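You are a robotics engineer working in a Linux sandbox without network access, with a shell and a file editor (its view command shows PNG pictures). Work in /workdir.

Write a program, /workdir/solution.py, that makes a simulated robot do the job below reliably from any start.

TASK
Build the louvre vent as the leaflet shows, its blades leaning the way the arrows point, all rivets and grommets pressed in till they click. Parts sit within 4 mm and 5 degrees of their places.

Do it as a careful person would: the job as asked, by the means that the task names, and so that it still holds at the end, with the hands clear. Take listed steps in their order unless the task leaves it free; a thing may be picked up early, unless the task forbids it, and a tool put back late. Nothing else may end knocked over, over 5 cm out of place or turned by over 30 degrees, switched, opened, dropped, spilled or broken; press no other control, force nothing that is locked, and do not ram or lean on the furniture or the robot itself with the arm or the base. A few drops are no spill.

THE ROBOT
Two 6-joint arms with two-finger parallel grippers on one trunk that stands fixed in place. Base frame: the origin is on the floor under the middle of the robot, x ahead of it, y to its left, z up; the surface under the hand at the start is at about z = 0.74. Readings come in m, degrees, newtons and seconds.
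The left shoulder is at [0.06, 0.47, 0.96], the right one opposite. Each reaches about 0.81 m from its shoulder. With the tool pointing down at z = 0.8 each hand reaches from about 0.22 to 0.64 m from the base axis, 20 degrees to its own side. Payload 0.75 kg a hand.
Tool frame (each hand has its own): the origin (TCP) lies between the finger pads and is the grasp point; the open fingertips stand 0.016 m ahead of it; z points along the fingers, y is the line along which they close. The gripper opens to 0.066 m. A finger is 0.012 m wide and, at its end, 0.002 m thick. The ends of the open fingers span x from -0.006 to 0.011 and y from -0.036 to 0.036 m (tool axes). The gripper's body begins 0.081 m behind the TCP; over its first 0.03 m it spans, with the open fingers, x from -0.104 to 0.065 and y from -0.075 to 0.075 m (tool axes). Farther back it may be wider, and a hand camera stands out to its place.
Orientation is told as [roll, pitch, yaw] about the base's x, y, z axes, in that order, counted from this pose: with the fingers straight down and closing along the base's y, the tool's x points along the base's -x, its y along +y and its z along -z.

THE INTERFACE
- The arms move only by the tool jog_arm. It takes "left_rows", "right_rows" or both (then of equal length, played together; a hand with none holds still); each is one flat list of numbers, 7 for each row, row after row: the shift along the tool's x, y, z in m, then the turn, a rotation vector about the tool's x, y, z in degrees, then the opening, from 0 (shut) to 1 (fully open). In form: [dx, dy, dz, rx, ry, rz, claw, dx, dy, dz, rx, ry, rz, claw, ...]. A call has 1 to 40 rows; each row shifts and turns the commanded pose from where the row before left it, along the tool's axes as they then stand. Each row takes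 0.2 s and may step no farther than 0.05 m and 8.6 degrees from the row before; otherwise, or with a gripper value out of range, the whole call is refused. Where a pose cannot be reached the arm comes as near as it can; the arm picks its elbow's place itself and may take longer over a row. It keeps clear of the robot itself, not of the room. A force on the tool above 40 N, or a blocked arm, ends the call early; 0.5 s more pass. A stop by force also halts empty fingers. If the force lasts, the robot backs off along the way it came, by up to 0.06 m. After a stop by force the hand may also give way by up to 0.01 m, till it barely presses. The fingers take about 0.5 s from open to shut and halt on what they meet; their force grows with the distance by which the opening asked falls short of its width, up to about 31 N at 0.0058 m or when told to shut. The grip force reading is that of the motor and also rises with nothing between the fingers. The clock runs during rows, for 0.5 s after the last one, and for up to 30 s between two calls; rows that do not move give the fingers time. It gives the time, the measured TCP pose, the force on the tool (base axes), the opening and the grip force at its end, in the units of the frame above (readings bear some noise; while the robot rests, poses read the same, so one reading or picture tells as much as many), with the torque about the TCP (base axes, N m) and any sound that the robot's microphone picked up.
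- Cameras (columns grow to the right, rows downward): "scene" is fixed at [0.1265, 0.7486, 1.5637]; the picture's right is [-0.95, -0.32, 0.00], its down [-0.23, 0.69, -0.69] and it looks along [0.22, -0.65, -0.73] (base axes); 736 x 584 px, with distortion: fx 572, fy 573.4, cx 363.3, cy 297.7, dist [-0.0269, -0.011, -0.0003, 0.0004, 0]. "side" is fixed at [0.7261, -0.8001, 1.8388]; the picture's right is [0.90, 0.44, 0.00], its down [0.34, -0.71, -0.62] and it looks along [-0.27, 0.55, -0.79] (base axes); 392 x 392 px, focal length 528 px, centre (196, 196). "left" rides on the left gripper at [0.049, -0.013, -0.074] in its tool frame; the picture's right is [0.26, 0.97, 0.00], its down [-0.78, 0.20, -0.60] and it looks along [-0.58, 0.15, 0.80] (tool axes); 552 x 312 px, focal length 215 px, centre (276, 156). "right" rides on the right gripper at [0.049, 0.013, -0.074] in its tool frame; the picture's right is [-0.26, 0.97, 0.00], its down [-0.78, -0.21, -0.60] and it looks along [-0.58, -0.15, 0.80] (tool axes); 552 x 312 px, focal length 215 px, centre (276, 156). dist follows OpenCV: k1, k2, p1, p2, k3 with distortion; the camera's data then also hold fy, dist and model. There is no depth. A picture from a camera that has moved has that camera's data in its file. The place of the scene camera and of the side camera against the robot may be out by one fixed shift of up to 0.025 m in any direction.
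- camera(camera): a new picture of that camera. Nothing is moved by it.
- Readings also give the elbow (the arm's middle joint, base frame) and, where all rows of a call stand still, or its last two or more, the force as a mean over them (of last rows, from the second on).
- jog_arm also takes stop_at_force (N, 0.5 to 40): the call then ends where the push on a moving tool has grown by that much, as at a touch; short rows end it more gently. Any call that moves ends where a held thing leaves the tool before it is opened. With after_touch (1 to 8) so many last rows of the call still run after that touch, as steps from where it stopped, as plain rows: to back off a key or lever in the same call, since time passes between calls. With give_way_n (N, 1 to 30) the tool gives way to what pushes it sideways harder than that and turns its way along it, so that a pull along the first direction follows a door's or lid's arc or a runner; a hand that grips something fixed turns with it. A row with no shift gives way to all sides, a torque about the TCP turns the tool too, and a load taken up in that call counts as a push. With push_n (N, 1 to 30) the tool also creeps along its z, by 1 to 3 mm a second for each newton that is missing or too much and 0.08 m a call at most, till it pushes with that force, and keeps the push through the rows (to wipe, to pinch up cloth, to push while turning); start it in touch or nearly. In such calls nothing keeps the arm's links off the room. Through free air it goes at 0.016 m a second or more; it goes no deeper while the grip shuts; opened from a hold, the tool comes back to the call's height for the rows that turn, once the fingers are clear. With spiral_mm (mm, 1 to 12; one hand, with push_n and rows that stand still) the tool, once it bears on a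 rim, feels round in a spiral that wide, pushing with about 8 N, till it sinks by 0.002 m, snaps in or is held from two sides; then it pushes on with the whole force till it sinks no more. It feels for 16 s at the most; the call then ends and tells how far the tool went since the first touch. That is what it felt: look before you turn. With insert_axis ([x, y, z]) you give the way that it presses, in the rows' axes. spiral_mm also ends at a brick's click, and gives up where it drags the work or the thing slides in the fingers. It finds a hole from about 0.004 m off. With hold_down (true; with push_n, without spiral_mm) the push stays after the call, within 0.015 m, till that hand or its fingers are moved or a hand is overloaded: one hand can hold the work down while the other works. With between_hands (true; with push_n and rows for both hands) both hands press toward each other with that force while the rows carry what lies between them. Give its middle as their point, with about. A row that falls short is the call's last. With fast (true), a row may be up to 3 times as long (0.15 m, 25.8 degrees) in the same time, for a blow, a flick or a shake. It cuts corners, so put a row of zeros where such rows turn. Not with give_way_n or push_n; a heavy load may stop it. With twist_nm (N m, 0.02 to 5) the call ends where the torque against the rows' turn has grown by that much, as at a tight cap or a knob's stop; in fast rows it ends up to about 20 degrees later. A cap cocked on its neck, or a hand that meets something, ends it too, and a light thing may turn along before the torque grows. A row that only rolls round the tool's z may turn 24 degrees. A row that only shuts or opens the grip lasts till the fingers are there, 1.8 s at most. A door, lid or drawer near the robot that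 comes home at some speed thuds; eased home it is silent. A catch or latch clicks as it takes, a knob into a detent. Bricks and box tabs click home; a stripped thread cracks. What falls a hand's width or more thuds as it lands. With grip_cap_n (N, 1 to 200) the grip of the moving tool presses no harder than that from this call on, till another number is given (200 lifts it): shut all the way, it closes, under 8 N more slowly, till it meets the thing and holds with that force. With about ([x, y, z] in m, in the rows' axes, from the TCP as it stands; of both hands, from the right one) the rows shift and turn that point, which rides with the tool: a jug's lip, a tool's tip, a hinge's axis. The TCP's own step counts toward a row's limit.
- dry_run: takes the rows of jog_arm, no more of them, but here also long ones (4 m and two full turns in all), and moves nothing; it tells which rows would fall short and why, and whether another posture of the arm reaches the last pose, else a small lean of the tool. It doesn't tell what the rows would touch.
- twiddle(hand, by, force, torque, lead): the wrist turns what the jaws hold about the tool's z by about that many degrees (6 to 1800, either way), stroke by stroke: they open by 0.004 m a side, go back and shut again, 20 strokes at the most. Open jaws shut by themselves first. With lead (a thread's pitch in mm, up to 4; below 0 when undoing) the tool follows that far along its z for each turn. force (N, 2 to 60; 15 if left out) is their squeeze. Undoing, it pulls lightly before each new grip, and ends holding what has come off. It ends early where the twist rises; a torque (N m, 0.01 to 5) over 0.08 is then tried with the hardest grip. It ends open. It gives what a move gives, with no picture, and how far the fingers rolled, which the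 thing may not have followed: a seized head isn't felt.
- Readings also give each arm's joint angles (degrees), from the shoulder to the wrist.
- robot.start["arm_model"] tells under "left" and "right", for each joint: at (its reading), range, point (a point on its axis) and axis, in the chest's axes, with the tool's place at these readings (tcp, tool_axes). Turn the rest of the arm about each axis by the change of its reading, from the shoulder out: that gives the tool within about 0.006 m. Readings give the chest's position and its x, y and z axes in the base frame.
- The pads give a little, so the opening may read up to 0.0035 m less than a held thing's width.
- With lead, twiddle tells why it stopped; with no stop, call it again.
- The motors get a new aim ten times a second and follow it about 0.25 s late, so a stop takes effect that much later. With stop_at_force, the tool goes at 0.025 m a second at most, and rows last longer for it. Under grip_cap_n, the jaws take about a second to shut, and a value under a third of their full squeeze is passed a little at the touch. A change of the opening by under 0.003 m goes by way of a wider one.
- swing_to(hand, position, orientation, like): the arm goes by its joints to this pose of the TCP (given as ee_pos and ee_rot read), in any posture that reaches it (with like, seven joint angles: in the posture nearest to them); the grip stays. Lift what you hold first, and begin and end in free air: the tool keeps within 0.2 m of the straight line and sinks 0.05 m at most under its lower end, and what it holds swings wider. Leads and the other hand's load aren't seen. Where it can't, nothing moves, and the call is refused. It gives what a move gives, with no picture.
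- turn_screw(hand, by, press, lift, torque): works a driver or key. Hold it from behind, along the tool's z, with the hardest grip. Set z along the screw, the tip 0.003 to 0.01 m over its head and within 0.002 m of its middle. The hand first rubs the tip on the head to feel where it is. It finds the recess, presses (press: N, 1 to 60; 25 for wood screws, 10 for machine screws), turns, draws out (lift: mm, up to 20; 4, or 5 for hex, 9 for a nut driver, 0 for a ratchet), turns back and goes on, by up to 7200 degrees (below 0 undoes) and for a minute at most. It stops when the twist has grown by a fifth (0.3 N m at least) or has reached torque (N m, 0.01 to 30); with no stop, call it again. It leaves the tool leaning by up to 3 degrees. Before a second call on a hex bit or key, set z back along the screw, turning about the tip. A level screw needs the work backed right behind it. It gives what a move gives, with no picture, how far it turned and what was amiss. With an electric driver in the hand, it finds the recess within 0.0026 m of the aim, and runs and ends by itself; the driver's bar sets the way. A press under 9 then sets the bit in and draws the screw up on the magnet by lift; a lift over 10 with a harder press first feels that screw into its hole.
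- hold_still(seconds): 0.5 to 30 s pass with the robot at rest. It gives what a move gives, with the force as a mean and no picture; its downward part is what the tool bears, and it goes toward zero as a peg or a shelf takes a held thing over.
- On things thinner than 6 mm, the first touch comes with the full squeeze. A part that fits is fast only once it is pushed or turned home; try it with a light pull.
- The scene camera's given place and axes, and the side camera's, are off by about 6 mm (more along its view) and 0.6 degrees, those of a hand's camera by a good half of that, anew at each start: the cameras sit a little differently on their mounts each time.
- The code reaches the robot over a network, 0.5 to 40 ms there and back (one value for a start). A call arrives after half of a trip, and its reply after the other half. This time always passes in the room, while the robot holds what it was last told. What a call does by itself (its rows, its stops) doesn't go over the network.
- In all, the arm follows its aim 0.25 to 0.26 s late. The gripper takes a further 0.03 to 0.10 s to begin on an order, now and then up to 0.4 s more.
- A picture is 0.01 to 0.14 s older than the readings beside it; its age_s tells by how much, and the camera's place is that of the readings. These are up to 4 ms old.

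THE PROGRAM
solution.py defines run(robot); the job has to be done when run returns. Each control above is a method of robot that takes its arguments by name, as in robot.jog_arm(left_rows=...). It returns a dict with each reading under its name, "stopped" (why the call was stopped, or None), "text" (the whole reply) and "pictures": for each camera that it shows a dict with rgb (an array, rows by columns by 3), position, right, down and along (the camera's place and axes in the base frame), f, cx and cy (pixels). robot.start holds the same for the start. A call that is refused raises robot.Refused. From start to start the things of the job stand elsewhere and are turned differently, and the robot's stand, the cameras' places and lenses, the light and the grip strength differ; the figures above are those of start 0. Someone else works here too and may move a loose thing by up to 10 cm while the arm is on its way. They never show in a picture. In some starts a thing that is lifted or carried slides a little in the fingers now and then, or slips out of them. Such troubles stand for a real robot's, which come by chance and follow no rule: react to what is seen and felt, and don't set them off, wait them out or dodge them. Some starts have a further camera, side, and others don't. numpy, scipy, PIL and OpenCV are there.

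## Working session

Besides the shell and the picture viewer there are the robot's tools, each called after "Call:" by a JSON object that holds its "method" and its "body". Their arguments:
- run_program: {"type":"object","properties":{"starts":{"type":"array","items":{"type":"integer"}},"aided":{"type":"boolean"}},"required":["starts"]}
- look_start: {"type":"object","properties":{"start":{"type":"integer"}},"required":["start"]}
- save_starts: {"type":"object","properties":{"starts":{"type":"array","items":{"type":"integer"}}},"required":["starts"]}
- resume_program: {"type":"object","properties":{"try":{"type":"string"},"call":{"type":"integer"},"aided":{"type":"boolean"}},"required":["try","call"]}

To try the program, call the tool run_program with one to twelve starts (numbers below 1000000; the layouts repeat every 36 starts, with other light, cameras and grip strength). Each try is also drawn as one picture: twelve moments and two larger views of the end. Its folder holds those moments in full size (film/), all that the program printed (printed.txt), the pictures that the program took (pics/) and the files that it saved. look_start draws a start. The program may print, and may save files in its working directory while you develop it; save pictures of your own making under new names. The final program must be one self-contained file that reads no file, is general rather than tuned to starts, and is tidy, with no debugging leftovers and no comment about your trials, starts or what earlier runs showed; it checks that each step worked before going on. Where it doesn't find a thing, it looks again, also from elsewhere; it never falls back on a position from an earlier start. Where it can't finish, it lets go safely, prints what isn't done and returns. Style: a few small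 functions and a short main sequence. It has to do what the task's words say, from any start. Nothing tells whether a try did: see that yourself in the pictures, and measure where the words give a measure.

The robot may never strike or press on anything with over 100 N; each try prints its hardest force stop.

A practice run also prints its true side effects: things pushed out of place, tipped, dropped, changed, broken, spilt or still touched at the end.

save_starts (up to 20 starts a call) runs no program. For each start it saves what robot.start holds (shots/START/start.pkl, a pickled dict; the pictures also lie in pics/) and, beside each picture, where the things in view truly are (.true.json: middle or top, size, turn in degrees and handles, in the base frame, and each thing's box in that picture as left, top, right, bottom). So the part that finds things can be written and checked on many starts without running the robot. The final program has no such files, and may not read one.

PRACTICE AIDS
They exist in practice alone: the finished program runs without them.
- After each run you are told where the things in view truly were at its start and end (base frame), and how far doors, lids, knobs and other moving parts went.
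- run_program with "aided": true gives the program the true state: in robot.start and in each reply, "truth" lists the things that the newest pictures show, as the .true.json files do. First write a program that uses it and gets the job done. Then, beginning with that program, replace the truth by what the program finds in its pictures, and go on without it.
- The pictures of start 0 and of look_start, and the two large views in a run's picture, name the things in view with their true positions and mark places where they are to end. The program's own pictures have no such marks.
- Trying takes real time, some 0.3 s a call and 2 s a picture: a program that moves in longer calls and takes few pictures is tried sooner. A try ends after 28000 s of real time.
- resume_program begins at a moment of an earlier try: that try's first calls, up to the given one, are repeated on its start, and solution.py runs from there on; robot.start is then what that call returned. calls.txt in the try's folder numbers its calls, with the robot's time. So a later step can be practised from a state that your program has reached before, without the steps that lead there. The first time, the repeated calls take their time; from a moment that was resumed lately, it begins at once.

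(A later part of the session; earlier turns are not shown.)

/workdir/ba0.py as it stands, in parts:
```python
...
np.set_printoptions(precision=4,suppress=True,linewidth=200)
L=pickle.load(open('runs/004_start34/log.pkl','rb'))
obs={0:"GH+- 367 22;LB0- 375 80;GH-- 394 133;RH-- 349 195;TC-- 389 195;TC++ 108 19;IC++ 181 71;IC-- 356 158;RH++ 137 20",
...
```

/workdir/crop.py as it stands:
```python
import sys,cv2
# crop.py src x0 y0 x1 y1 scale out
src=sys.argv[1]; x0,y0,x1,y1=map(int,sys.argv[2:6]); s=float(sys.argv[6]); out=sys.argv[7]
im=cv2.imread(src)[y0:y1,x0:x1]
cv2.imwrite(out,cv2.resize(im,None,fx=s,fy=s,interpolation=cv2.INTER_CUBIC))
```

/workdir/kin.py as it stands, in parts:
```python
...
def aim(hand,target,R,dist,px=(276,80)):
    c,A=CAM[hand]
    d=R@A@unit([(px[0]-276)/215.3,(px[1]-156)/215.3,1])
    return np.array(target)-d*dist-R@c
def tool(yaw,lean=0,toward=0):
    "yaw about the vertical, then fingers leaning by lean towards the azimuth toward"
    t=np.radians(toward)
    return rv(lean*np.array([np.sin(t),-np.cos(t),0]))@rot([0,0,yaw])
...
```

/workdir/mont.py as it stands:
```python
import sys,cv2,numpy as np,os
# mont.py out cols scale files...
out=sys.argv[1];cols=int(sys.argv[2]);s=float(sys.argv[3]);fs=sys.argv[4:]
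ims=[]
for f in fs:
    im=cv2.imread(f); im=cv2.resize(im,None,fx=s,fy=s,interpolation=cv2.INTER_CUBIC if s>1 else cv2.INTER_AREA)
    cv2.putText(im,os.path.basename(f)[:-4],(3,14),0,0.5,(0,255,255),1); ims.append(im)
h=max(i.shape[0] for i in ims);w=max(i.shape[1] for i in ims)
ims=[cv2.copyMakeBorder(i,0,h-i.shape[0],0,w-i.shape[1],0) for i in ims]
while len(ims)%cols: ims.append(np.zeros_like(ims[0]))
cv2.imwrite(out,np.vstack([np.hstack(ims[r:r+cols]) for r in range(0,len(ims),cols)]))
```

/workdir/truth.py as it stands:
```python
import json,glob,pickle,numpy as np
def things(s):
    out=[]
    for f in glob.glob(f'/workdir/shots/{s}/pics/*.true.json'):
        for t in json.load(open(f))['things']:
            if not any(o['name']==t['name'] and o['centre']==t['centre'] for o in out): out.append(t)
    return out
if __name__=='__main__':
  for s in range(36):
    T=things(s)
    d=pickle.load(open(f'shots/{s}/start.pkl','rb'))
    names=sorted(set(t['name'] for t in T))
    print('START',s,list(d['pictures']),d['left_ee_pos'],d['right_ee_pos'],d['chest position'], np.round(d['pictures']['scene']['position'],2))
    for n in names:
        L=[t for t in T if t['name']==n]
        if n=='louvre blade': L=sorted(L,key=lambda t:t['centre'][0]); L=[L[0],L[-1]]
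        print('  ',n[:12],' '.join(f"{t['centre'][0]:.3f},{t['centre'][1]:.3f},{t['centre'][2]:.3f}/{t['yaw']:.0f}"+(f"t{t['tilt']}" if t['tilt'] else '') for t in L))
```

Call:
{"method": "run_program", "body": {"starts": [4]}}

```text
start 4: the program ran to its end; ended at 82 s after 91 calls; force stops 0; side effects: none; picture: runs/005_start4/film.png
truly, at the start (base frame, m): insect screen middle [0.567, -0.215, 0.761], turned -90.0 degrees; slotted blade comb middle [0.37, 0.07, 0.775], turned 0.0 degrees; slotted blade comb middle [0.315, 0.07, 0.775], turned 0.0 degrees; louvre blade middle [0.305, -0.215, 0.775], turned -90.0 degrees; louvre blade middle [0.336, -0.215, 0.775], turned -90.0 degrees; louvre blade middle [0.367, -0.215, 0.775], turned -90.0 degrees; louvre blade middle [0.398, -0.215, 0.775], turned -90.0 degrees; louvre blade middle [0.429, -0.215, 0.775], turned -90.0 degrees; louvre blade middle [0.46, -0.215, 0.775], turned -90.0 degrees; face frame middle [0.531, 0.383, 0.77], turned 89.0 degrees; push rivet middle [0.334, 0.507, 0.751], turned 62.0 degrees; rubber grommet middle [0.32, 0.425, 0.768], turned -90.0 degrees; push rivet middle [0.396, 0.194, 0.763], turned -102.0 degrees; rubber grommet middle [0.32, 0.37, 0.768], turned -90.0 degrees; push rivet middle [0.289, 0.484, 0.751], turned 21.0 degrees; rubber grommet middle [0.32, 0.315, 0.768], turned -90.0 degrees
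truly, at the end (base frame, m): insect screen middle [0.566, -0.215, 0.761], turned -90.0 degrees; slotted blade comb middle [0.369, 0.071, 0.775], turned 0.0 degrees; slotted blade comb middle [0.314, 0.071, 0.775], turned 0.0 degrees; louvre blade middle [0.304, -0.214, 0.775], turned -90.0 degrees; louvre blade middle [0.335, -0.214, 0.775], turned -90.0 degrees; louvre blade middle [0.366, -0.214, 0.775], turned -90.0 degrees; louvre blade middle [0.397, -0.215, 0.775], turned -90.0 degrees; louvre blade middle [0.428, -0.215, 0.775], turned -90.0 degrees; louvre blade middle [0.459, -0.215, 0.775], turned -90.0 degrees; face frame middle [0.531, 0.383, 0.77], turned 88.0 degrees; push rivet middle [0.334, 0.507, 0.751], turned 62.0 degrees; rubber grommet middle [0.32, 0.426, 0.768], turned -90.0 degrees; push rivet middle [0.395, 0.194, 0.763], turned -102.0 degrees; rubber grommet middle [0.319, 0.371, 0.768], turned -90.0 degrees; push rivet middle [0.289, 0.484, 0.751], turned 21.0 degrees; rubber grommet middle [0.319, 0.316, 0.768], turned -90.0 degrees
 0.0  
ax2 1 t 57.3 err [ -4.4  -3.2 -36. ] [-2.4  2.6 -0.4] p [ 0.5416 -0.0572  0.872 ] F [-0.9 -1.2 -2.2] op 0.0657 0.1  
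ax2 1 t 58.0 err [ -4.7  -3.4 -37.7] [-2.5  2.7 -0.2] p [ 0.5413 -0.0574  0.8723] F [-0.5 -0.6 -3. ] op 0.0657 0.1  
ax2 1 t 58.8 err [ -5.   -3.6 -38.3] [-2.5  2.8 -0.2] p [ 0.541  -0.0576  0.8737] F [-0.1 -0.4 -3. ] op 0.0657 0.0  
ax2 -1 t 59.5 err [ -4.7  -3.6 -35.7] [-2.4  2.7 -0.3] p [ 0.5413 -0.0576  0.8743] F [ 3.4  3.1 -2.3] op 0.0657 0.0  
ax2 -1 t 60.3 err [ -4.1  -2.9 -32.5] [-2.1  2.4 -0.1] p [ 0.5419 -0.0569  0.8755] F [ 8.2  7.7 -1.4] op 0.0657 0.0  
ax2 -1 t 61.0 err [ -3.8  -2.5 -30.6] [-2.1  2.3 -0.2] p [ 0.5422 -0.0565  0.8754] F [ 7.9  6.8 -0.7] op 0.0657 0.1  
ax2 -1 t 61.8 err [ -3.5  -2.1 -28.3] [-1.9  2.2 -0.1] p [ 0.5425 -0.0561  0.8757] F [5.9 6.  0.5] op 0.0657 0.0  
ax2 -1 t 62.5 err [ -3.3  -1.9 -26.1] [-1.8  2.1 -0.1] p [ 0.5427 -0.0559  0.8759] F [ 5.1  4.8 -0.4] op 0.0657 0.1  
ax2 -1 t 63.3 err [ -3.5  -2.  -25.9] [-1.8  2.1 -0.1] p [ 0.5425 -0.056   0.8741] F [ 6.3  6.1 -0.5] op 0.0657 0.0  
ax2 -1 t 64.0 err [ -4.1  -2.4 -25.2] [-1.7  2.1 -0. ] p [ 0.5419 -0.0564  0.8728] F [6.1 6.4 0.3] op 0.0657 0.1  
ax2 -1 t 64.8 err [ -3.7  -2.6 -24.3] [-1.6  2.  -0.2] p [ 0.5423 -0.0566  0.8717] F [ 6.6  5.1 -1. ] op 0.0657 0.1  
far t 66.3 err [-164.2 -121.1  -13.9] [-0.8  0.9 -0.2] p [ 0.5858 -0.0211  0.8861] F [-3.1 -3.1  1.5] op 0.0657 0.2  ['right hand out of reach, approached as far as the arm can: row 3 (row 3: joint 2 at its end (1 is at the shoulder); short by 0.03 m and 0.0 degrees)']
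 t 67.5 err [ -3.5  -4.2 -34.3] [-2.1  2.2 -0. ] p [ 0.5215 -0.0272  0.8257] F [ 9.5 10.3 -2.8] op 0.0657 0.1  
 t 70.5 err [-0.7 -1.3 -4.6] [-0.4  0.6 -0.1] p [ 0.5243 -0.0243  0.7904] F [1.57, 1.83, 1.74] op 0.033 0.1  
grip t 72.3 err [ 1.4 -5.6 -5.9] [-0.6  0.7 -1.2] p [ 0.5264 -0.0286  0.7891] F [-3.66, -4.86, 6.08] op 0.0026 33.3  
lift t 73.5 err [  0.5  -5.3 -13. ] [-0.6  1.  -1.4] p [ 0.5255 -0.0283  0.79  ] F [-6.57, -9.36, -1.22] op 0.0026 32.8  
lift t 74.6 err [ -0.5  -5.8 -21.3] [-0.8  1.3 -1.5] p [ 0.5245 -0.0288  0.7897] F [2.29, 0.29, -3.38] op 0.0026 32.3  
lift t 75.7 err [ -0.8  -7.3 -29.2] [-1.2  1.5 -1.4] p [ 0.5242 -0.0303  0.7898] F [6.17, 2.85, -7.11] op 0.0031 33.4  
lift t 76.9 err [ -2.4  -7.9 -36.9] [-1.5  1.9 -1.6] p [ 0.5226 -0.0309  0.7901] F [7.98, 5.3, -8.23] op 0.0031 32.5  
 t 81.8 err [ -4.8  -8.1 -39.1] [-2.6  2.4 -0.2] p [ 0.5202 -0.0311  0.8409] F [0.8, 0.4, -2.43] op 0.0328 0.0
```

```bash
cd /workdir; head -48 runs/005_start4/printed.txt | cut -c1-130; python3 - <<'E'
import pickle,cv2,numpy as np
L=pickle.load(open('runs/005_start4/log.pkl','rb'))
ims=[]
for h,r,c in L[:4]:
    im=c['rgb'][:,:,::-1]; p=np.array(r['left_ee_pos'])+[0,0,.08]-c['position']
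    u=c['f']*(p@c['right'])/(p@c['along'])+c['cx'];v=c['f']*(p@c['down'])/(p@c['along'])+c['cy']
    im=cv2.getRectSubPix(im.copy(),(320,320),(u,v)); im=(255*(im/255.)**.55).astype(np.uint8)
    ims.append(cv2.resize(im,None,fx=1.55,fy=1.55,interpolation=cv2.INTER_CUBIC))
cv2.imwrite('tmp/a.png',np.hstack(ims))
E
```

```text
[0.2862 0.5581 1.0177]
(np.float64(0.3244346306342471), array([ -8.4815,  -8.7404,   0.    , 126.5708, -16.1329,  75.4155, -45.9274]))
 t 2.1 err [ 0.7 -0.9 -5.2] [-0.5  1.4  0.2] p [0.2869 0.5572 0.9325] F [ 5.8 -0.3 -0.5] op 0.0658 0.0  
(np.float64(0.3244346306342471), array([ -8.4815,  -8.7404,   0.    , 126.5708, -16.1329,  75.4155,  44.0726]))
 t 4.0 err [-0.5 -0.1 -5.6] [-0.2  1.3 -0.2] p [0.2857 0.558  0.9321] F [ 5.5  0.4 -0.1] op 0.0658 0.1  
(np.float64(0.3244346306342471), array([ -8.4815,  -8.7404,   0.    , 126.5708, -16.1329,  75.4155, 134.0726]))
 t 6.0 err [-0.8 -0.2 -5.6] [-0.5  1.4 -0.5] p [0.2854 0.5579 0.9321] F [ 3.5  0.1 -0.8] op 0.0658 0.0  
(np.float64(0.3244346306342471), array([  -8.4815,   -8.7404,    0.    ,  126.5708,  -16.1329,   75.4155, -135.9274]))
 t 10.2 err [-1.2  0.1 -5.5] [-0.2  1.1  0.3] p [0.285  0.5582 0.9322] F [ 3.9 -0.5 -0.2] op 0.0658 0.0  
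claw t 14.6 err [-3.5  2.8 -5.1] [0.6 0.9 0. ] p [0.3965 0.3028 0.9949] F [-3.9, 2.47, -1.0] op 0.0658 0.0  
claw t 16.2 err [-3.1  2.4 -4.9] [0.5 0.9 0.1] p [0.3969 0.3024 0.9951] F [-2.83, 1.8, -0.3] op 0.0439 0.1  
claw t 17.8 err [-3.1  1.9 -4.5] [0.5 0.8 0.1] p [0.3969 0.3019 0.9955] F [-2.97, 1.71, -0.49] op 0.022 0.0  
claw t 19.4 err [-2.9  1.5 -4.4] [0.3 0.8 0. ] p [0.3971 0.3015 0.9956] F [-2.13, 1.05, 0.0] op 0.0103 0.1  
claw t 21.0 err [-2.2  1.5 -4.8] [0.4 0.8 0. ] p [0.3978 0.3015 0.9952] F [-3.55, 2.5, -1.72] op 0.0 26.0  
claw t 23.6 err [ -0.7   1.4 -13.4] [-1.2  1.8  0.2] p [ 0.3993 -0.2486  0.9866] F [4.42, 4.11, 0.96] op 0.0659 0.0  
claw t 25.2 err [ -0.7   1.1 -13.3] [-1.2  1.8  0.2] p [ 0.3993 -0.2489  0.9867] F [2.73, 2.74, -0.49] op 0.0444 0.0  
claw t 26.8 err [ -0.7   0.9 -13.2] [-1.1  1.8  0.2] p [ 0.3993 -0.2491  0.9868] F [2.39, 2.65, -0.63] op 0.022 0.1  
claw t 28.4 err [ -0.1  -0.1 -13. ] [-1.3  1.7  0.2] p [ 0.3999 -0.2501  0.987 ] F [2.66, 2.4, -0.45] op 0.0101 0.2  
claw t 30.0 err [ -0.2  -0.1 -13. ] [-1.2  1.7  0.3] p [ 0.3998 -0.2501  0.987 ] F [2.7, 2.27, 0.23] op 0.0 26.0  
sw t 33.3 err [ -2.9  -5.3 -10.7] [-1.3  1.1 -0.2] p [ 0.5471 -0.0553  0.8893] F [-6.4 -6.7  0.9] op 0.0657 0.1  
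ax0 1 t 34.0 err [ -3.2  -3.4 -10.9] [-0.9  1.  -0.3] p [ 0.5488 -0.0534  0.8891] F [-6.4 -6.2  0.1] op 0.0657 0.1  
ax0 1 t 34.8 err [ -3.9  -1.7 -10.4] [-0.8  1.  -0.2] p [ 0.5501 -0.0517  0.8896] F [-7.7 -6.6 -1.3] op 0.0657 0.0  
ax0 1 t 35.5 err [ -4.   -1.3 -10.9] [-0.9  0.9 -0.1] p [ 0.552  -0.0513  0.8891] F [-6.5 -7.3 -0.6] op 0.0657 0.2  
ax0 1 t 36.3 err [ -4.6  -0.7 -11.1] [-0.9  0.9 -0. ] p [ 0.5534 -0.0507  0.8889] F [-7.3 -6.1  0.1] op 0.0657 0.1  
ax0 1 t 37.0 err [ -4.5  -0.8 -10.7] [-0.9  0.9 -0.1] p [ 0.5555 -0.0508  0.8893] F [-7.5 -5.9 -0.9] op 0.0657 0.1  
ax0 1 t 37.8 err [ -4.7  -0.1 -10.7] [-0.9  0.9 -0.1] p [ 0.5573 -0.0501  0.8893] F [-8.  -7.4 -0.9] op 0.0657 0.1  
ax0 -1 t 38.5 err [ -2.6  -0.2 -10.7] [-0.8  1.  -0.1] p [ 0.5574 -0.0502  0.8893] F [-0.3 -0.4  1.4] op 0.0657 0.1  
ax0 -1 t 39.3 err [ -1.4  -0.7 -13.7] [-0.9  1.1 -0.2] p [ 0.5566 -0.0507  0.8863] F [3.6 3.4 1. ] op 0.0657 0.1  
ax0 -1 t 40.0 err [ -0.7  -1.4 -16.6] [-1.1  1.3 -0.3] p [ 0.5553 -0.0514  0.8834] F [4.9 3.5 1.9] op 0.0657 0.1  
ax0 -1 t 40.8 err [ -1.2  -2.2 -21.5] [-1.4  1.6 -0.2] p [ 0.5528 -0.0522  0.8785] F [5.2 3.9 1.4] op 0.0657 0.1  
ax0 -1 t 41.5 err [ -1.8  -3.  -26.4] [-1.7  2.1 -0.2] p [ 0.5502 -0.053   0.8736] F [6.5 6.5 0. ] op 0.0657 0.0  
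ax0 -1 t 42.2 err [ -2.   -3.6 -30.7] [-2.   2.4 -0.3] p [ 0.548  -0.0536  0.8693] F [ 8.8  6.3 -0.6] op 0.0657 0.1  
ax0 -1 t 43.0 err [ -2.5  -3.6 -33.7] [-2.1  2.5 -0.2] p [ 0.5455 -0.0536  0.8663] F [ 8.3  7.6 -1. ] op 0.0657 0.0  
ax0 -1 t 43.7 err [ -1.2  -4.2 -32.8] [-2.1  2.5 -0.3] p [ 0.5448 -0.0542  0.8672] F [ 8.   7.5 -1.4] op 0.0657 0.1  
ax1 1 t 44.5 err [ -2.5  -4.9 -32.8] [-2.1  2.5 -0.3] p [ 0.5435 -0.0529  0.8672] F [ 4.9  2.8 -1.1] op 0.0657 0.2  
ax1 1 t 45.2 err [ -3.6  -5.4 -32.5] [-2.   2.5 -0.2] p [ 0.5424 -0.0514  0.8675] F [-1.1 -1.2 -2.7] op 0.0657 0.0  
ax1 1 t 46.0 err [ -3.9  -4.6 -28.6] [-1.9  2.2 -0.2] p [ 0.5421 -0.0486  0.8714] F [-3.8 -2.8 -1.9] op 0.0657 0.0  
ax1 1 t 46.8 err [ -2.9  -5.1 -24.5] [-1.7  2.  -0.2] p [ 0.5431 -0.0471  0.8755] F [-3.9 -3.7 -2.1] op 0.0657 0.1  
ax1 1 t 47.6 err [ -2.4  -4.  -19.2] [-1.4  1.6 -0.3] p [ 0.5436 -0.044   0.8808] F [-5.4 -5.4 -1.5] op 0.0657 0.2  
ax1 1 t 48.3 err [ -2.5  -4.2 -17. ] [-1.2  1.4 -0.2] p [ 0.5435 -0.0422  0.883 ] F [-5.5 -5.8 -0.4] op 0.0657 0.1  
ax1 -1 t 49.1 err [ -2.5  -2.1 -17.3] [-1.2  1.4 -0.2] p [ 0.5435 -0.0421  0.8827] F [4.2 3.4 1.7] op 0.0657 0.1  
ax1 -1 t 49.8 err [ -3.8  -1.7 -21.7] [-1.4  1.7 -0.2] p [ 0.5422 -0.0437  0.8783] F [5.5 5.1 0.8] op 0.0657 0.0  
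ax1 -1 t 50.6 err [ -4.6  -1.6 -25.5] [-1.6  2.  -0.2] p [ 0.5414 -0.0456  0.8745] F [6.1 6.4 0. ] op 0.0657 0.0  
ax1 -1 t 51.3 err [ -4.3  -1.9 -28.3] [-1.9  2.1 -0.2] p [ 0.5417 -0.0479  0.8717] F [6.8 6.5 0.4] op 0.0657 0.0  
ax1 -1 t 52.1 err [ -4.   -2.4 -31.2] [-2.1  2.3 -0.2] p [ 0.542  -0.0504  0.8688] F [ 7.1  7.3 -1.3] op 0.0657 0.0  
ax1 -1 t 52.8 err [ -5.1  -1.8 -33.1] [-2.2  2.4 -0.2] p [ 0.5409 -0.0518  0.8669] F [ 6.6  7.8 -0.5] op 0.0657 0.0  
ax1 -1 t 53.5 err [ -4.5  -2.4 -33.3] [-2.1  2.4 -0.2] p [ 0.5415 -0.0544  0.8667] F [ 8.6  6.9 -0.9] op 0.0657 0.1  
ax1 -1 t 54.3 err [ -4.   -2.5 -32.2] [-2.1  2.4 -0.2] p [ 0.542  -0.0565  0.8678] F [ 8.   7.9 -1.3] op 0.0657 0.0  
```

View /workdir/tmp/a.png

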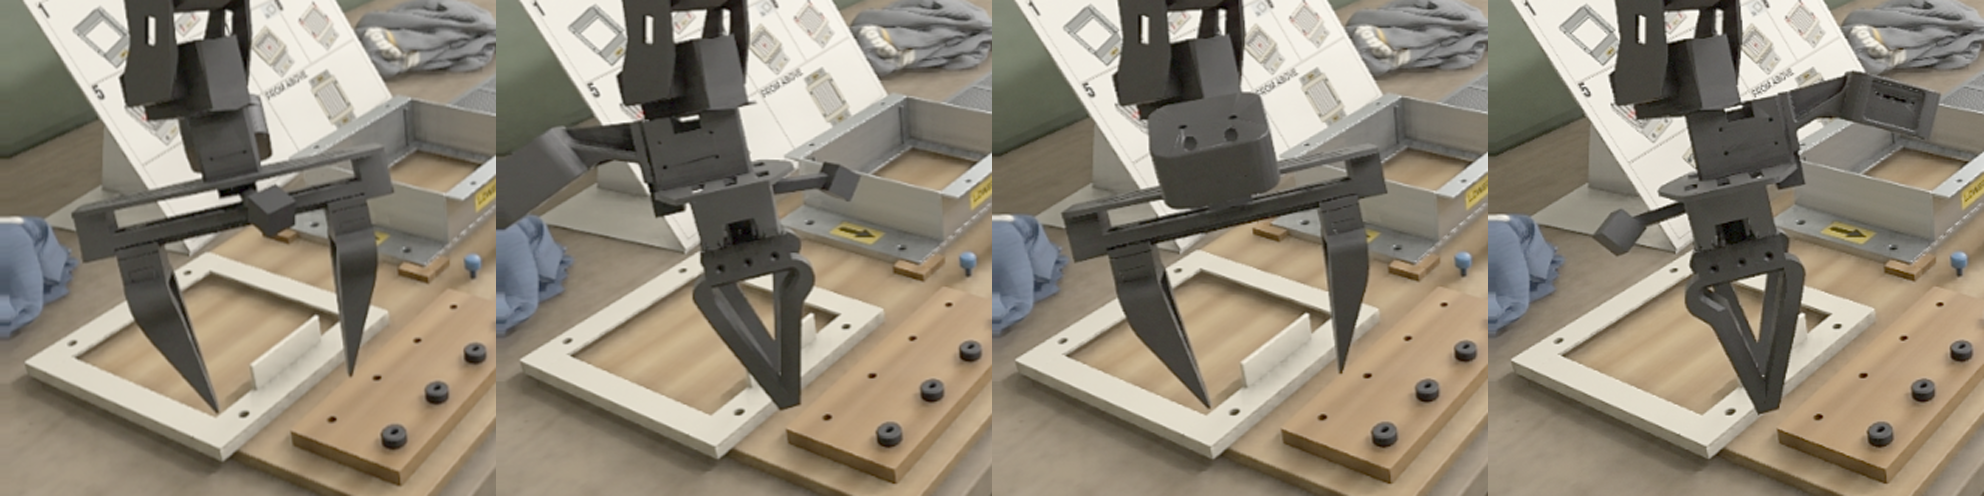

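```bash
cd /workdir
python3 - <<'E'
import pickle,cv2,numpy as np
L=pickle.load(open('runs/005_start4/log.pkl','rb'))
ims=[(255*(L[i][2]['rgb'][:,:,::-1]/255.)**.6).astype(np.uint8) for i in (9,11,13,4,6,8)]
im=np.vstack([np.hstack(ims[:3]),np.hstack(ims[3:])])
cv2.imwrite('tmp/a.png',im)
E
```

```text
(no output)
```

View /workdir/tmp/a.png

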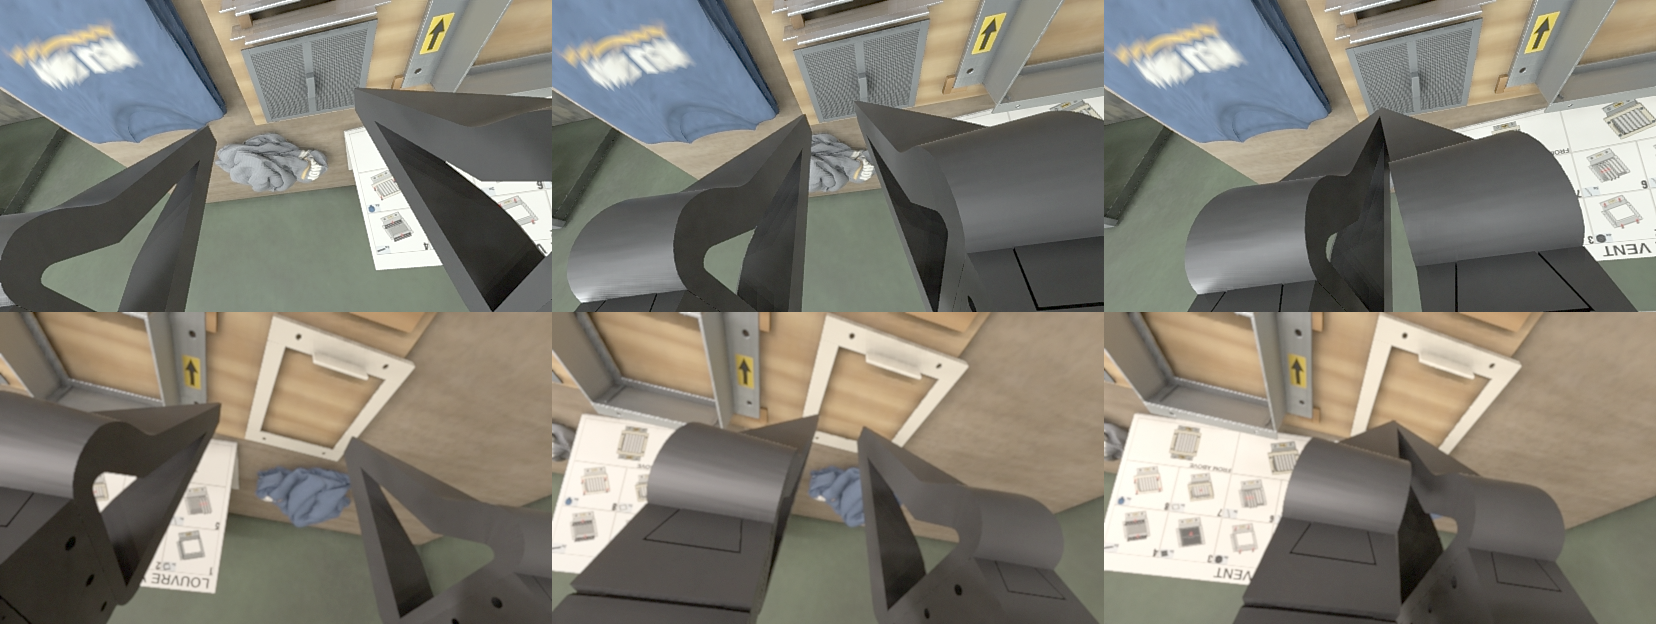

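```bash
mkdir -p /workdir/src; cd /workdir; cat > src/a_geom.py <<'E'
import itertools

import cv2
import numpy as np
from scipy.optimize import least_squares
from scipy.spatial.transform import Rotation

MM = 1e-3
DEG = np.pi / 180
X, Y, Z = np.eye(3)
SIGNS = list(itertools.product((-1, 1), repeat=2))


# ---------------------------------------------------------------- poses

def unit(v):
    return np.asarray(v, float) / np.linalg.norm(v)


def turn(vector):
    return Rotation.from_rotvec(vector).as_matrix()


def pose(place=(0, 0, 0), axes=np.eye(3)):
    T = np.eye(4)
    T[:3, :3], T[:3, 3] = axes, place
    return T


def shift(x=0.0, y=0.0, z=0.0):
    return pose((x, y, z))


def spin(axis, degrees):
    return pose(axes=turn(np.asarray(axis) * degrees * DEG))


def inv(T):
    return pose(-T[:3, :3].T @ T[:3, 3], T[:3, :3].T)


def carry(T, points):
    return np.asarray(points) @ T[:3, :3].T + T[:3, 3]


def nudge(twist):
    """The pose made of a shift and a rotation vector."""
    return pose(twist[:3], turn(twist[3:]))


def gap(A, B):
    """The shift and rotation vector that lead from pose A to pose B, in A's axes."""
    D = inv(A) @ B
    return np.r_[D[:3, 3], Rotation.from_matrix(D[:3, :3]).as_rotvec()]


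def adjoint(T):
    """Takes a small twist from the frame T into the frame that T is given in."""
    R = T[:3, :3]
    return np.block([[R, np.cross(T[:3, 3], R.T).T], [np.zeros((3, 3)), R]])


def moved_doubt(T, doubt):
    return adjoint(T) @ doubt @ adjoint(T).T


def doubt_of(mm, degrees):
    """A pose's covariance from its spreads along and about the axes."""
    return np.diag(np.r_[np.ones(3) * mm * MM, np.ones(3) * degrees * DEG] ** 2)


def heading(v):
    return np.arctan2(v[1], v[0]) / DEG


def wrap(degrees, period=360):
    return (degrees + period / 2) % period - period / 2
E
cat > src/c_match.py <<'E'


# ---------------------------------------------------------------- matching outlines to pictures

FOCAL, CENTRE, SIZE = 215.3, np.array([275.5, 155.5]), (552, 312)


def project(points):
    return FOCAL * points[..., :2] / np.maximum(points[..., 2:], 1e-3) + CENTRE


class Shape:
    """A rigid thing: the short straight pieces of its edges, and boxes that hide what is behind them."""

    def __init__(self):
        self.edges, self.boxes = np.zeros((0, 2, 3)), np.zeros((0, 2, 3))

    def path(self, points, closed=False, piece=8):
        points = np.array(points, float)
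        for a, b in zip(points, np.roll(points, -1, 0) if closed else points[1:]):
            cuts = np.linspace(a, b, int(np.linalg.norm(b - a) / piece) + 2) * MM
            self.edges = np.r_[self.edges, np.stack([cuts[:-1], cuts[1:]], 1)]
        return self

    def rect(self, xs, ys, z):
        return self.path([(xs[i], ys[j], z) for i, j in ((0, 0), (0, 1), (1, 1), (1, 0))], closed=True)

    def ring(self, x, y, z, radius):
        angles = np.arange(10) * np.pi / 5
        return self.path([(x + 1.04 * radius * np.cos(a), y + 1.04 * radius * np.sin(a), z) for a in angles], closed=True)

    def solid(self, xs, ys, zs):
        self.boxes = np.r_[self.boxes, [np.sort([xs, ys, zs]).T * MM]]
        return self

    def block(self, xs, ys, zs):
        for x, y in itertools.product(xs, ys):
            self.path([(x, y, zs[0]), (x, y, zs[1])])
        return self.rect(xs, ys, zs[0]).rect(xs, ys, zs[1]).solid(xs, ys, zs)

    def hides(self, T, points):
        """Which camera-frame points lie behind this shape at the camera-frame pose T."""
        if not len(self.boxes) or not len(points):
            return np.zeros(len(points), bool)
        eye = inv(T)[:3, 3]
        rays = (carry(inv(T), points) - eye + 1e-12)[:, None]
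        a, b = (self.boxes[:, 0] + 1e-4 - eye) / rays, (self.boxes[:, 1] - 1e-4 - eye) / rays
        enter, leave = np.minimum(a, b).max(2), np.maximum(a, b).min(2)
        return ((enter < leave) & (leave > 0) & (enter < 0.992)).any(1)


class Probes:
    """Edge evidence in a picture, sampled across each visible piece of a shape."""

    def __init__(self, image, blocked, shape, T, others, reach):
        ends = carry(T, shape.edges)
        middle = ends.mean(1)
        pixel, along = project(middle), np.diff(project(ends), axis=1)[:, 0]
        length = np.linalg.norm(along, axis=1)
        keep = np.flatnonzero((ends[..., 2].min(1) > 0.015) & (length > 1.5) & (pixel > 1).all(1) & (pixel < np.subtract(SIZE, 2)).all(1))
        keep = keep[~blocked[tuple(pixel[keep].round().astype(int).T[::-1])]]
        for other, place in [(shape, T), *others]:
            keep = keep[~other.hides(place, middle[keep])]
        self.index, self.reach, self.count = keep, reach, len(keep)
        if not self.count:
            return
        self.pixel, middle, along, length = pixel[keep], middle[keep], along[keep], length[keep]
        self.normal = along[:, ::-1] * [1, -1] / length[:, None]
        self.weight = np.minimum(1, length / 10)
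        slope = FOCAL / middle[:, 2:] * np.c_[self.normal, -(self.normal * middle[:, :2]).sum(1) / middle[:, 2]] @ T[:3, :3]
        self.jacobian = np.c_[slope, np.cross(shape.edges[keep].mean(1), slope)]
        self.evidence = self.sample(image, blocked, along)

    def sample(self, image, blocked, along):
        """Log odds of an edge at each half pixel across each piece."""
        across = np.arange(-2 * self.reach - 1, 2 * self.reach + 2) / 2
        grid = (self.pixel[:, None, None] + np.linspace(-0.4, 0.4, 5)[:, None, None] * along[:, None, None]
                + across[:, None] * self.normal[:, None, None]).astype(np.float32).reshape(-1, len(across), 2)
        strips = cv2.remap(image, grid, None, cv2.INTER_CUBIC, borderMode=cv2.BORDER_REPLICATE).reshape(self.count, 5, -1, 3).mean(1)
        unseen = cv2.remap(blocked.view(np.uint8), grid[2::5], None, cv2.INTER_NEAREST, borderValue=1)[:, 1:-1] > 0
        strength = np.linalg.norm(strips[:, 2:] - strips[:, :-2], axis=2)
        nearby = cv2.dilate(strength, np.ones((1, 5)))
        odds = np.minimum(strength / 0.03, 6) ** 1.5 * (strength / (nearby + 1e-6)) ** 4
        return np.where(unseen, 0, np.log((0.3 + odds) / (0.6 + cv2.blur(odds, (41, 1), borderType=cv2.BORDER_REFLECT))))

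    def score(self, twists, table):
        spot = np.clip(2 * (twists @ self.jacobian.T + self.reach) + 0.5, 0, 4 * self.reach).astype(int)
        return table[np.arange(self.count), spot] @ self.weight

    def search(self, start, doubt, random):
        """The twist, within its doubt, that lays most pieces on edges: a swarm that narrows step by step."""
        root, stiffness = np.linalg.cholesky(doubt), np.linalg.inv(doubt)
        sight = (self.jacobian.T * self.weight) @ self.jacobian / self.weight.sum()
        swarm, blur = start + random.standard_normal((2500, 6)) @ root.T, self.reach / 5
        while True:
            width = 2 * int(blur) + 1
            table = cv2.GaussianBlur(cv2.dilate(self.evidence, np.ones((1, width))), (0, 0), blur + 0.3, sigmaY=1e-3)
            merit = 0.3 * self.score(swarm, table) - 0.5 * ((swarm - start) @ stiffness * (swarm - start)).sum(1)
            best = swarm[np.argsort(-merit)[:50]]
            if blur < 0.5:
                return best[0]
            step = np.linalg.cholesky(np.linalg.inv(4 * stiffness + 3 * sight / blur ** 2))
            swarm, blur = np.r_[best, np.repeat(best, 14, 0) + random.standard_normal((700, 6)) @ step.T], blur * 0.72

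    def nearest_edges(self):
        """For each piece, the offset of the edge next to it and how far to trust it."""
        across = np.arange(-2 * self.reach, 2 * self.reach + 1) / 2
        belief = np.exp(self.evidence - 0.5 * (across / 1.0) ** 2) * (self.evidence > 0)
        peak = across[belief.argmax(1)]
        belief = belief * (np.abs(across - peak[:, None]) < 1.1)
        total = belief.sum(1)
        return belief @ across / (total + 1e-9), self.weight * total / (total + 2)


def match(image, blocked, shape, prior, doubt, others=()):
    """Fits a shape's camera-frame pose. Gives the pose, its doubt and the share of edges that were found."""
    T, left, random = prior, doubt + doubt_of(0.01, 0.01), np.random.default_rng(0)
    doubt = left
    for round_ in range(5):
        probes = Probes(image, blocked, shape, T, others, 4)
        if probes.count < 8:
            return prior, doubt, 0.0
        if round_ < 2:
            spread = np.sqrt(np.percentile((probes.jacobian @ left * probes.jacobian).sum(1), 70))
            probes = Probes(image, blocked, shape, T, others, int(np.clip(3 * spread + 2, 4, 45)))
            T, left = T @ nudge(probes.search(np.zeros(6), left, random)), left / 9 + doubt_of(0.2, 0.05)
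            continue
        offset, trust = probes.nearest_edges()
        weighted, stiffness = probes.jacobian.T * trust, np.linalg.inv(doubt)
        left = np.linalg.inv(stiffness + weighted @ probes.jacobian)
        T = T @ nudge(left @ (weighted @ offset + stiffness @ gap(T, prior)))
    return T, left, trust.sum() / (probes.weight.sum() + 3)


def edge_image(rgb):
    """Log brightness and two colour ratios, in which edges weigh alike under any light."""
    red, green, blue = np.log(cv2.GaussianBlur(rgb.astype(np.float32), (0, 0), 0.6) + 14).transpose(2, 0, 1)
    return np.dstack([(red + green + blue) / 3, 1.4 * (red - blue), 1.4 * (green - (red + blue) / 2)])
E
cat > model0.py <<'E'
# parametric models for calibration (mm)
P0=dict(top=57,ft=3,fx=105,oy=95.5,iy=92.5,ix=83,ox=86,lx=69,ly=78,lz=3,gy=138,gx=86,gz=5,ghx=56.6,ghy=122,ghr=5,rhx=95.5,rhy=63,rhr=4,lbx=25,lby0=109,lby1=131)
def housing(Shape,p):
    g=lambda *k:[p[a] for a in k]
    S=Shape(); top=p['top']
    for s in(-1,1):
        S.solid((s*p['ix'],s*p['ox']),(-p['oy'],p['oy']),(0,top)).solid((-p['ox'],p['ox']),(s*p['iy'],s*p['oy']),(0,top))
        S.solid((s*p['ix'],s*p['fx']),(-p['oy'],p['oy']),(top-p['ft'],top)).solid((-p['gx'],p['gx']),(s*p['iy'],s*p['gy']),(0,p['gz']))
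        S.path([(-p['gx'],s*p['oy'],p['gz']),(-p['gx'],s*p['gy'],p['gz']),(p['gx'],s*p['gy'],p['gz']),(p['gx'],s*p['oy'],p['gz'])],True)
        S.path([(-p['gx'],s*p['oy'],0),(-p['gx'],s*p['gy'],0),(p['gx'],s*p['gy'],0),(p['gx'],s*p['oy'],0)])
        S.rect((-p['lbx'],p['lbx']),(s*p['lby0'],s*p['lby1']),p['gz'])
        S.path([(s*p['ox'],-p['oy'],top-p['ft']),(s*p['fx'],-p['oy'],top-p['ft']),(s*p['fx'],p['oy'],top-p['ft']),(s*p['fx'],p['oy'],top-p['ft'])][:3]+[(s*p['ox'],p['oy'],top-p['ft'])])
        S.path([(s*p['ox'],-p['oy'],0),(s*p['ox'],p['oy'],0)])
        for t in(-1,1):
            S.ring(s*p['ghx'],t*p['ghy'],p['gz'],p['ghr']).ring(s*p['rhx'],t*p['rhy'],top,p['rhr'])
            S.path([(s*p['ox'],t*p['oy'],p['gz']),(s*p['ox'],t*p['oy'],top-p['ft'])])
    S.rect((-p['fx'],p['fx']),(-p['oy'],p['oy']),top).rect((-p['ix'],p['ix']),(-p['iy'],p['iy']),top)
    S.rect((-p['lx'],p['lx']),(-p['ly'],p['ly']),p['lz']).rect((-p['lx'],p['lx']),(-p['ly'],p['ly']),0)
    S.solid((-p['lx'],-p['ix']),(-p['iy'],p['iy']),(0,p['lz'])).solid((p['lx'],p['ix']),(-p['iy'],p['iy']),(0,p['lz'])).solid((-p['ix'],p['ix']),(p['ly'],p['iy']),(0,p['lz'])).solid((-p['ix'],p['ix']),(-p['ly'],-p['iy']),(0,p['lz']))
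    return S
E
cat > dev.py <<'E'
import pickle,time
exec(open('src/a_geom.py').read()+open('src/c_match.py').read())
np.set_printoptions(precision=2,suppress=True,linewidth=200)
def campose(c):
    U,_,V=np.linalg.svd(np.array([c['right'],c['down'],c['along']]).T); return pose(c['position'],U@V)
def toolpose(h,r): return pose(r[h+'_ee_pos'],Rotation.from_euler('xyz',r[h+'_ee_rot'],degrees=True).as_matrix()@np.diag([-1.,1,-1]))
def roughmask(h):
    m=np.zeros((312,552),np.uint8)
    for poly in([(205,118),(216,140),(185,312),(0,312),(0,200)],[(335,82),(552,92),(552,312),(450,312),(335,112)]):
        poly=np.array(poly)
        if h=='left': poly[:,0]=552-poly[:,0]
        cv2.fillPoly(m,[poly],1)
    return m>0
def draw(rgb,items,blocked=None,s=2,gamma=.75,others=()):
    im=cv2.resize((255*(rgb[:,:,::-1]/255.)**gamma).astype(np.uint8),None,fx=s,fy=s,interpolation=cv2.INTER_CUBIC)
    if blocked is None: blocked=np.zeros(rgb.shape[:2],bool)
    img=np.zeros(rgb.shape,np.float32)
    for k,(S,T) in enumerate(items):
        pr=Probes(img,blocked,S,T,list(others)+[it for j,it in enumerate(items) if j!=k],4)
        for e in project(carry(T,S.edges[pr.index])):
            a,b=(e+.5)*s-.5; a,b=a*.8+b*.2,a*.2+b*.8
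            cv2.line(im,tuple((a*16).astype(int).tolist()),tuple((b*16).astype(int).tolist()),[(0,255,0),(255,0,255),(255,255,0),(0,0,255)][k%4],1,cv2.LINE_AA,4)
    return im
def sheet(ims,cols,out='tmp/a.png'):
    ims=list(ims)
    while len(ims)%cols: ims.append(np.zeros_like(ims[0]))
    cv2.imwrite(out,np.vstack([np.hstack(ims[r:r+cols]) for r in range(0,len(ims),cols)]))
E
cat > t1.py <<'E'
from dev import *
import model0
L=pickle.load(open('runs/004_start34/log.pkl','rb'))
S=model0.housing(Shape,model0.P0); H=pose([.525,-.13,.752]); ims=[]; out={}
for i in range(13):
    h,r,c=L[i]; C=campose(c); tool=toolpose(h,r)
    D=moved_doubt(inv(H)@tool,doubt_of(5,2.5))
    t=time.time(); T,cov,q=match(edge_image(c['rgb']),roughmask(h),S,inv(C)@H,D)
    e=gap(tool,H@inv(T)@inv(C)@tool); out[i]=H@inv(T)
    print(i,round(q,2),e[:3]*1e3,e[3:]/DEG,round(time.time()-t,2))
    ims.append(draw(c['rgb'],[(S,T)],roughmask(h),1.2))
pickle.dump(out,open('cams34.pkl','wb'))
sheet(ims[:12],3)
E
python3 t1.py
```

```text
0 0.71 [3.29 7.8  5.02] [-3.53 -1.79  1.01] 0.23
1 0.7 [-1.58  7.42  5.32] [-2.84 -2.5   0.93] 0.14
2 0.69 [-0.51 -4.16  5.  ] [2.21 1.07 1.42] 0.16
3 0.72 [ 0.65 -3.11  0.91] [-0.42  3.63  1.54] 0.18
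4 0.74 [ 3.6  -0.06  1.35] [-2.83  2.91  1.63] 0.19
5 0.73 [2.6  5.75 1.49] [-3.3   0.65  1.8 ] 0.16
6 0.74 [-5.18  2.09  4.64] [ 2.75 -2.05  1.24] 0.13
7 0.7 [-5.81 -0.01  1.65] [ 2.82 -0.5   1.58] 0.15
8 0.71 [-2.11 -1.68  7.6 ] [1.78 3.19 1.19] 0.08
9 0.69 [ 1.08 -5.72  3.46] [1.16 2.8  1.19] 0.08
10 0.77 [-1.61  7.08  5.61] [-2.78 -2.11  1.13] 0.1
11 0.66 [4.68 2.86 3.59] [-2.5   1.49  1.42] 0.15
12 0.62 [-1.75 -4.67  5.24] [2.1  0.64 0.87] 0.16
```

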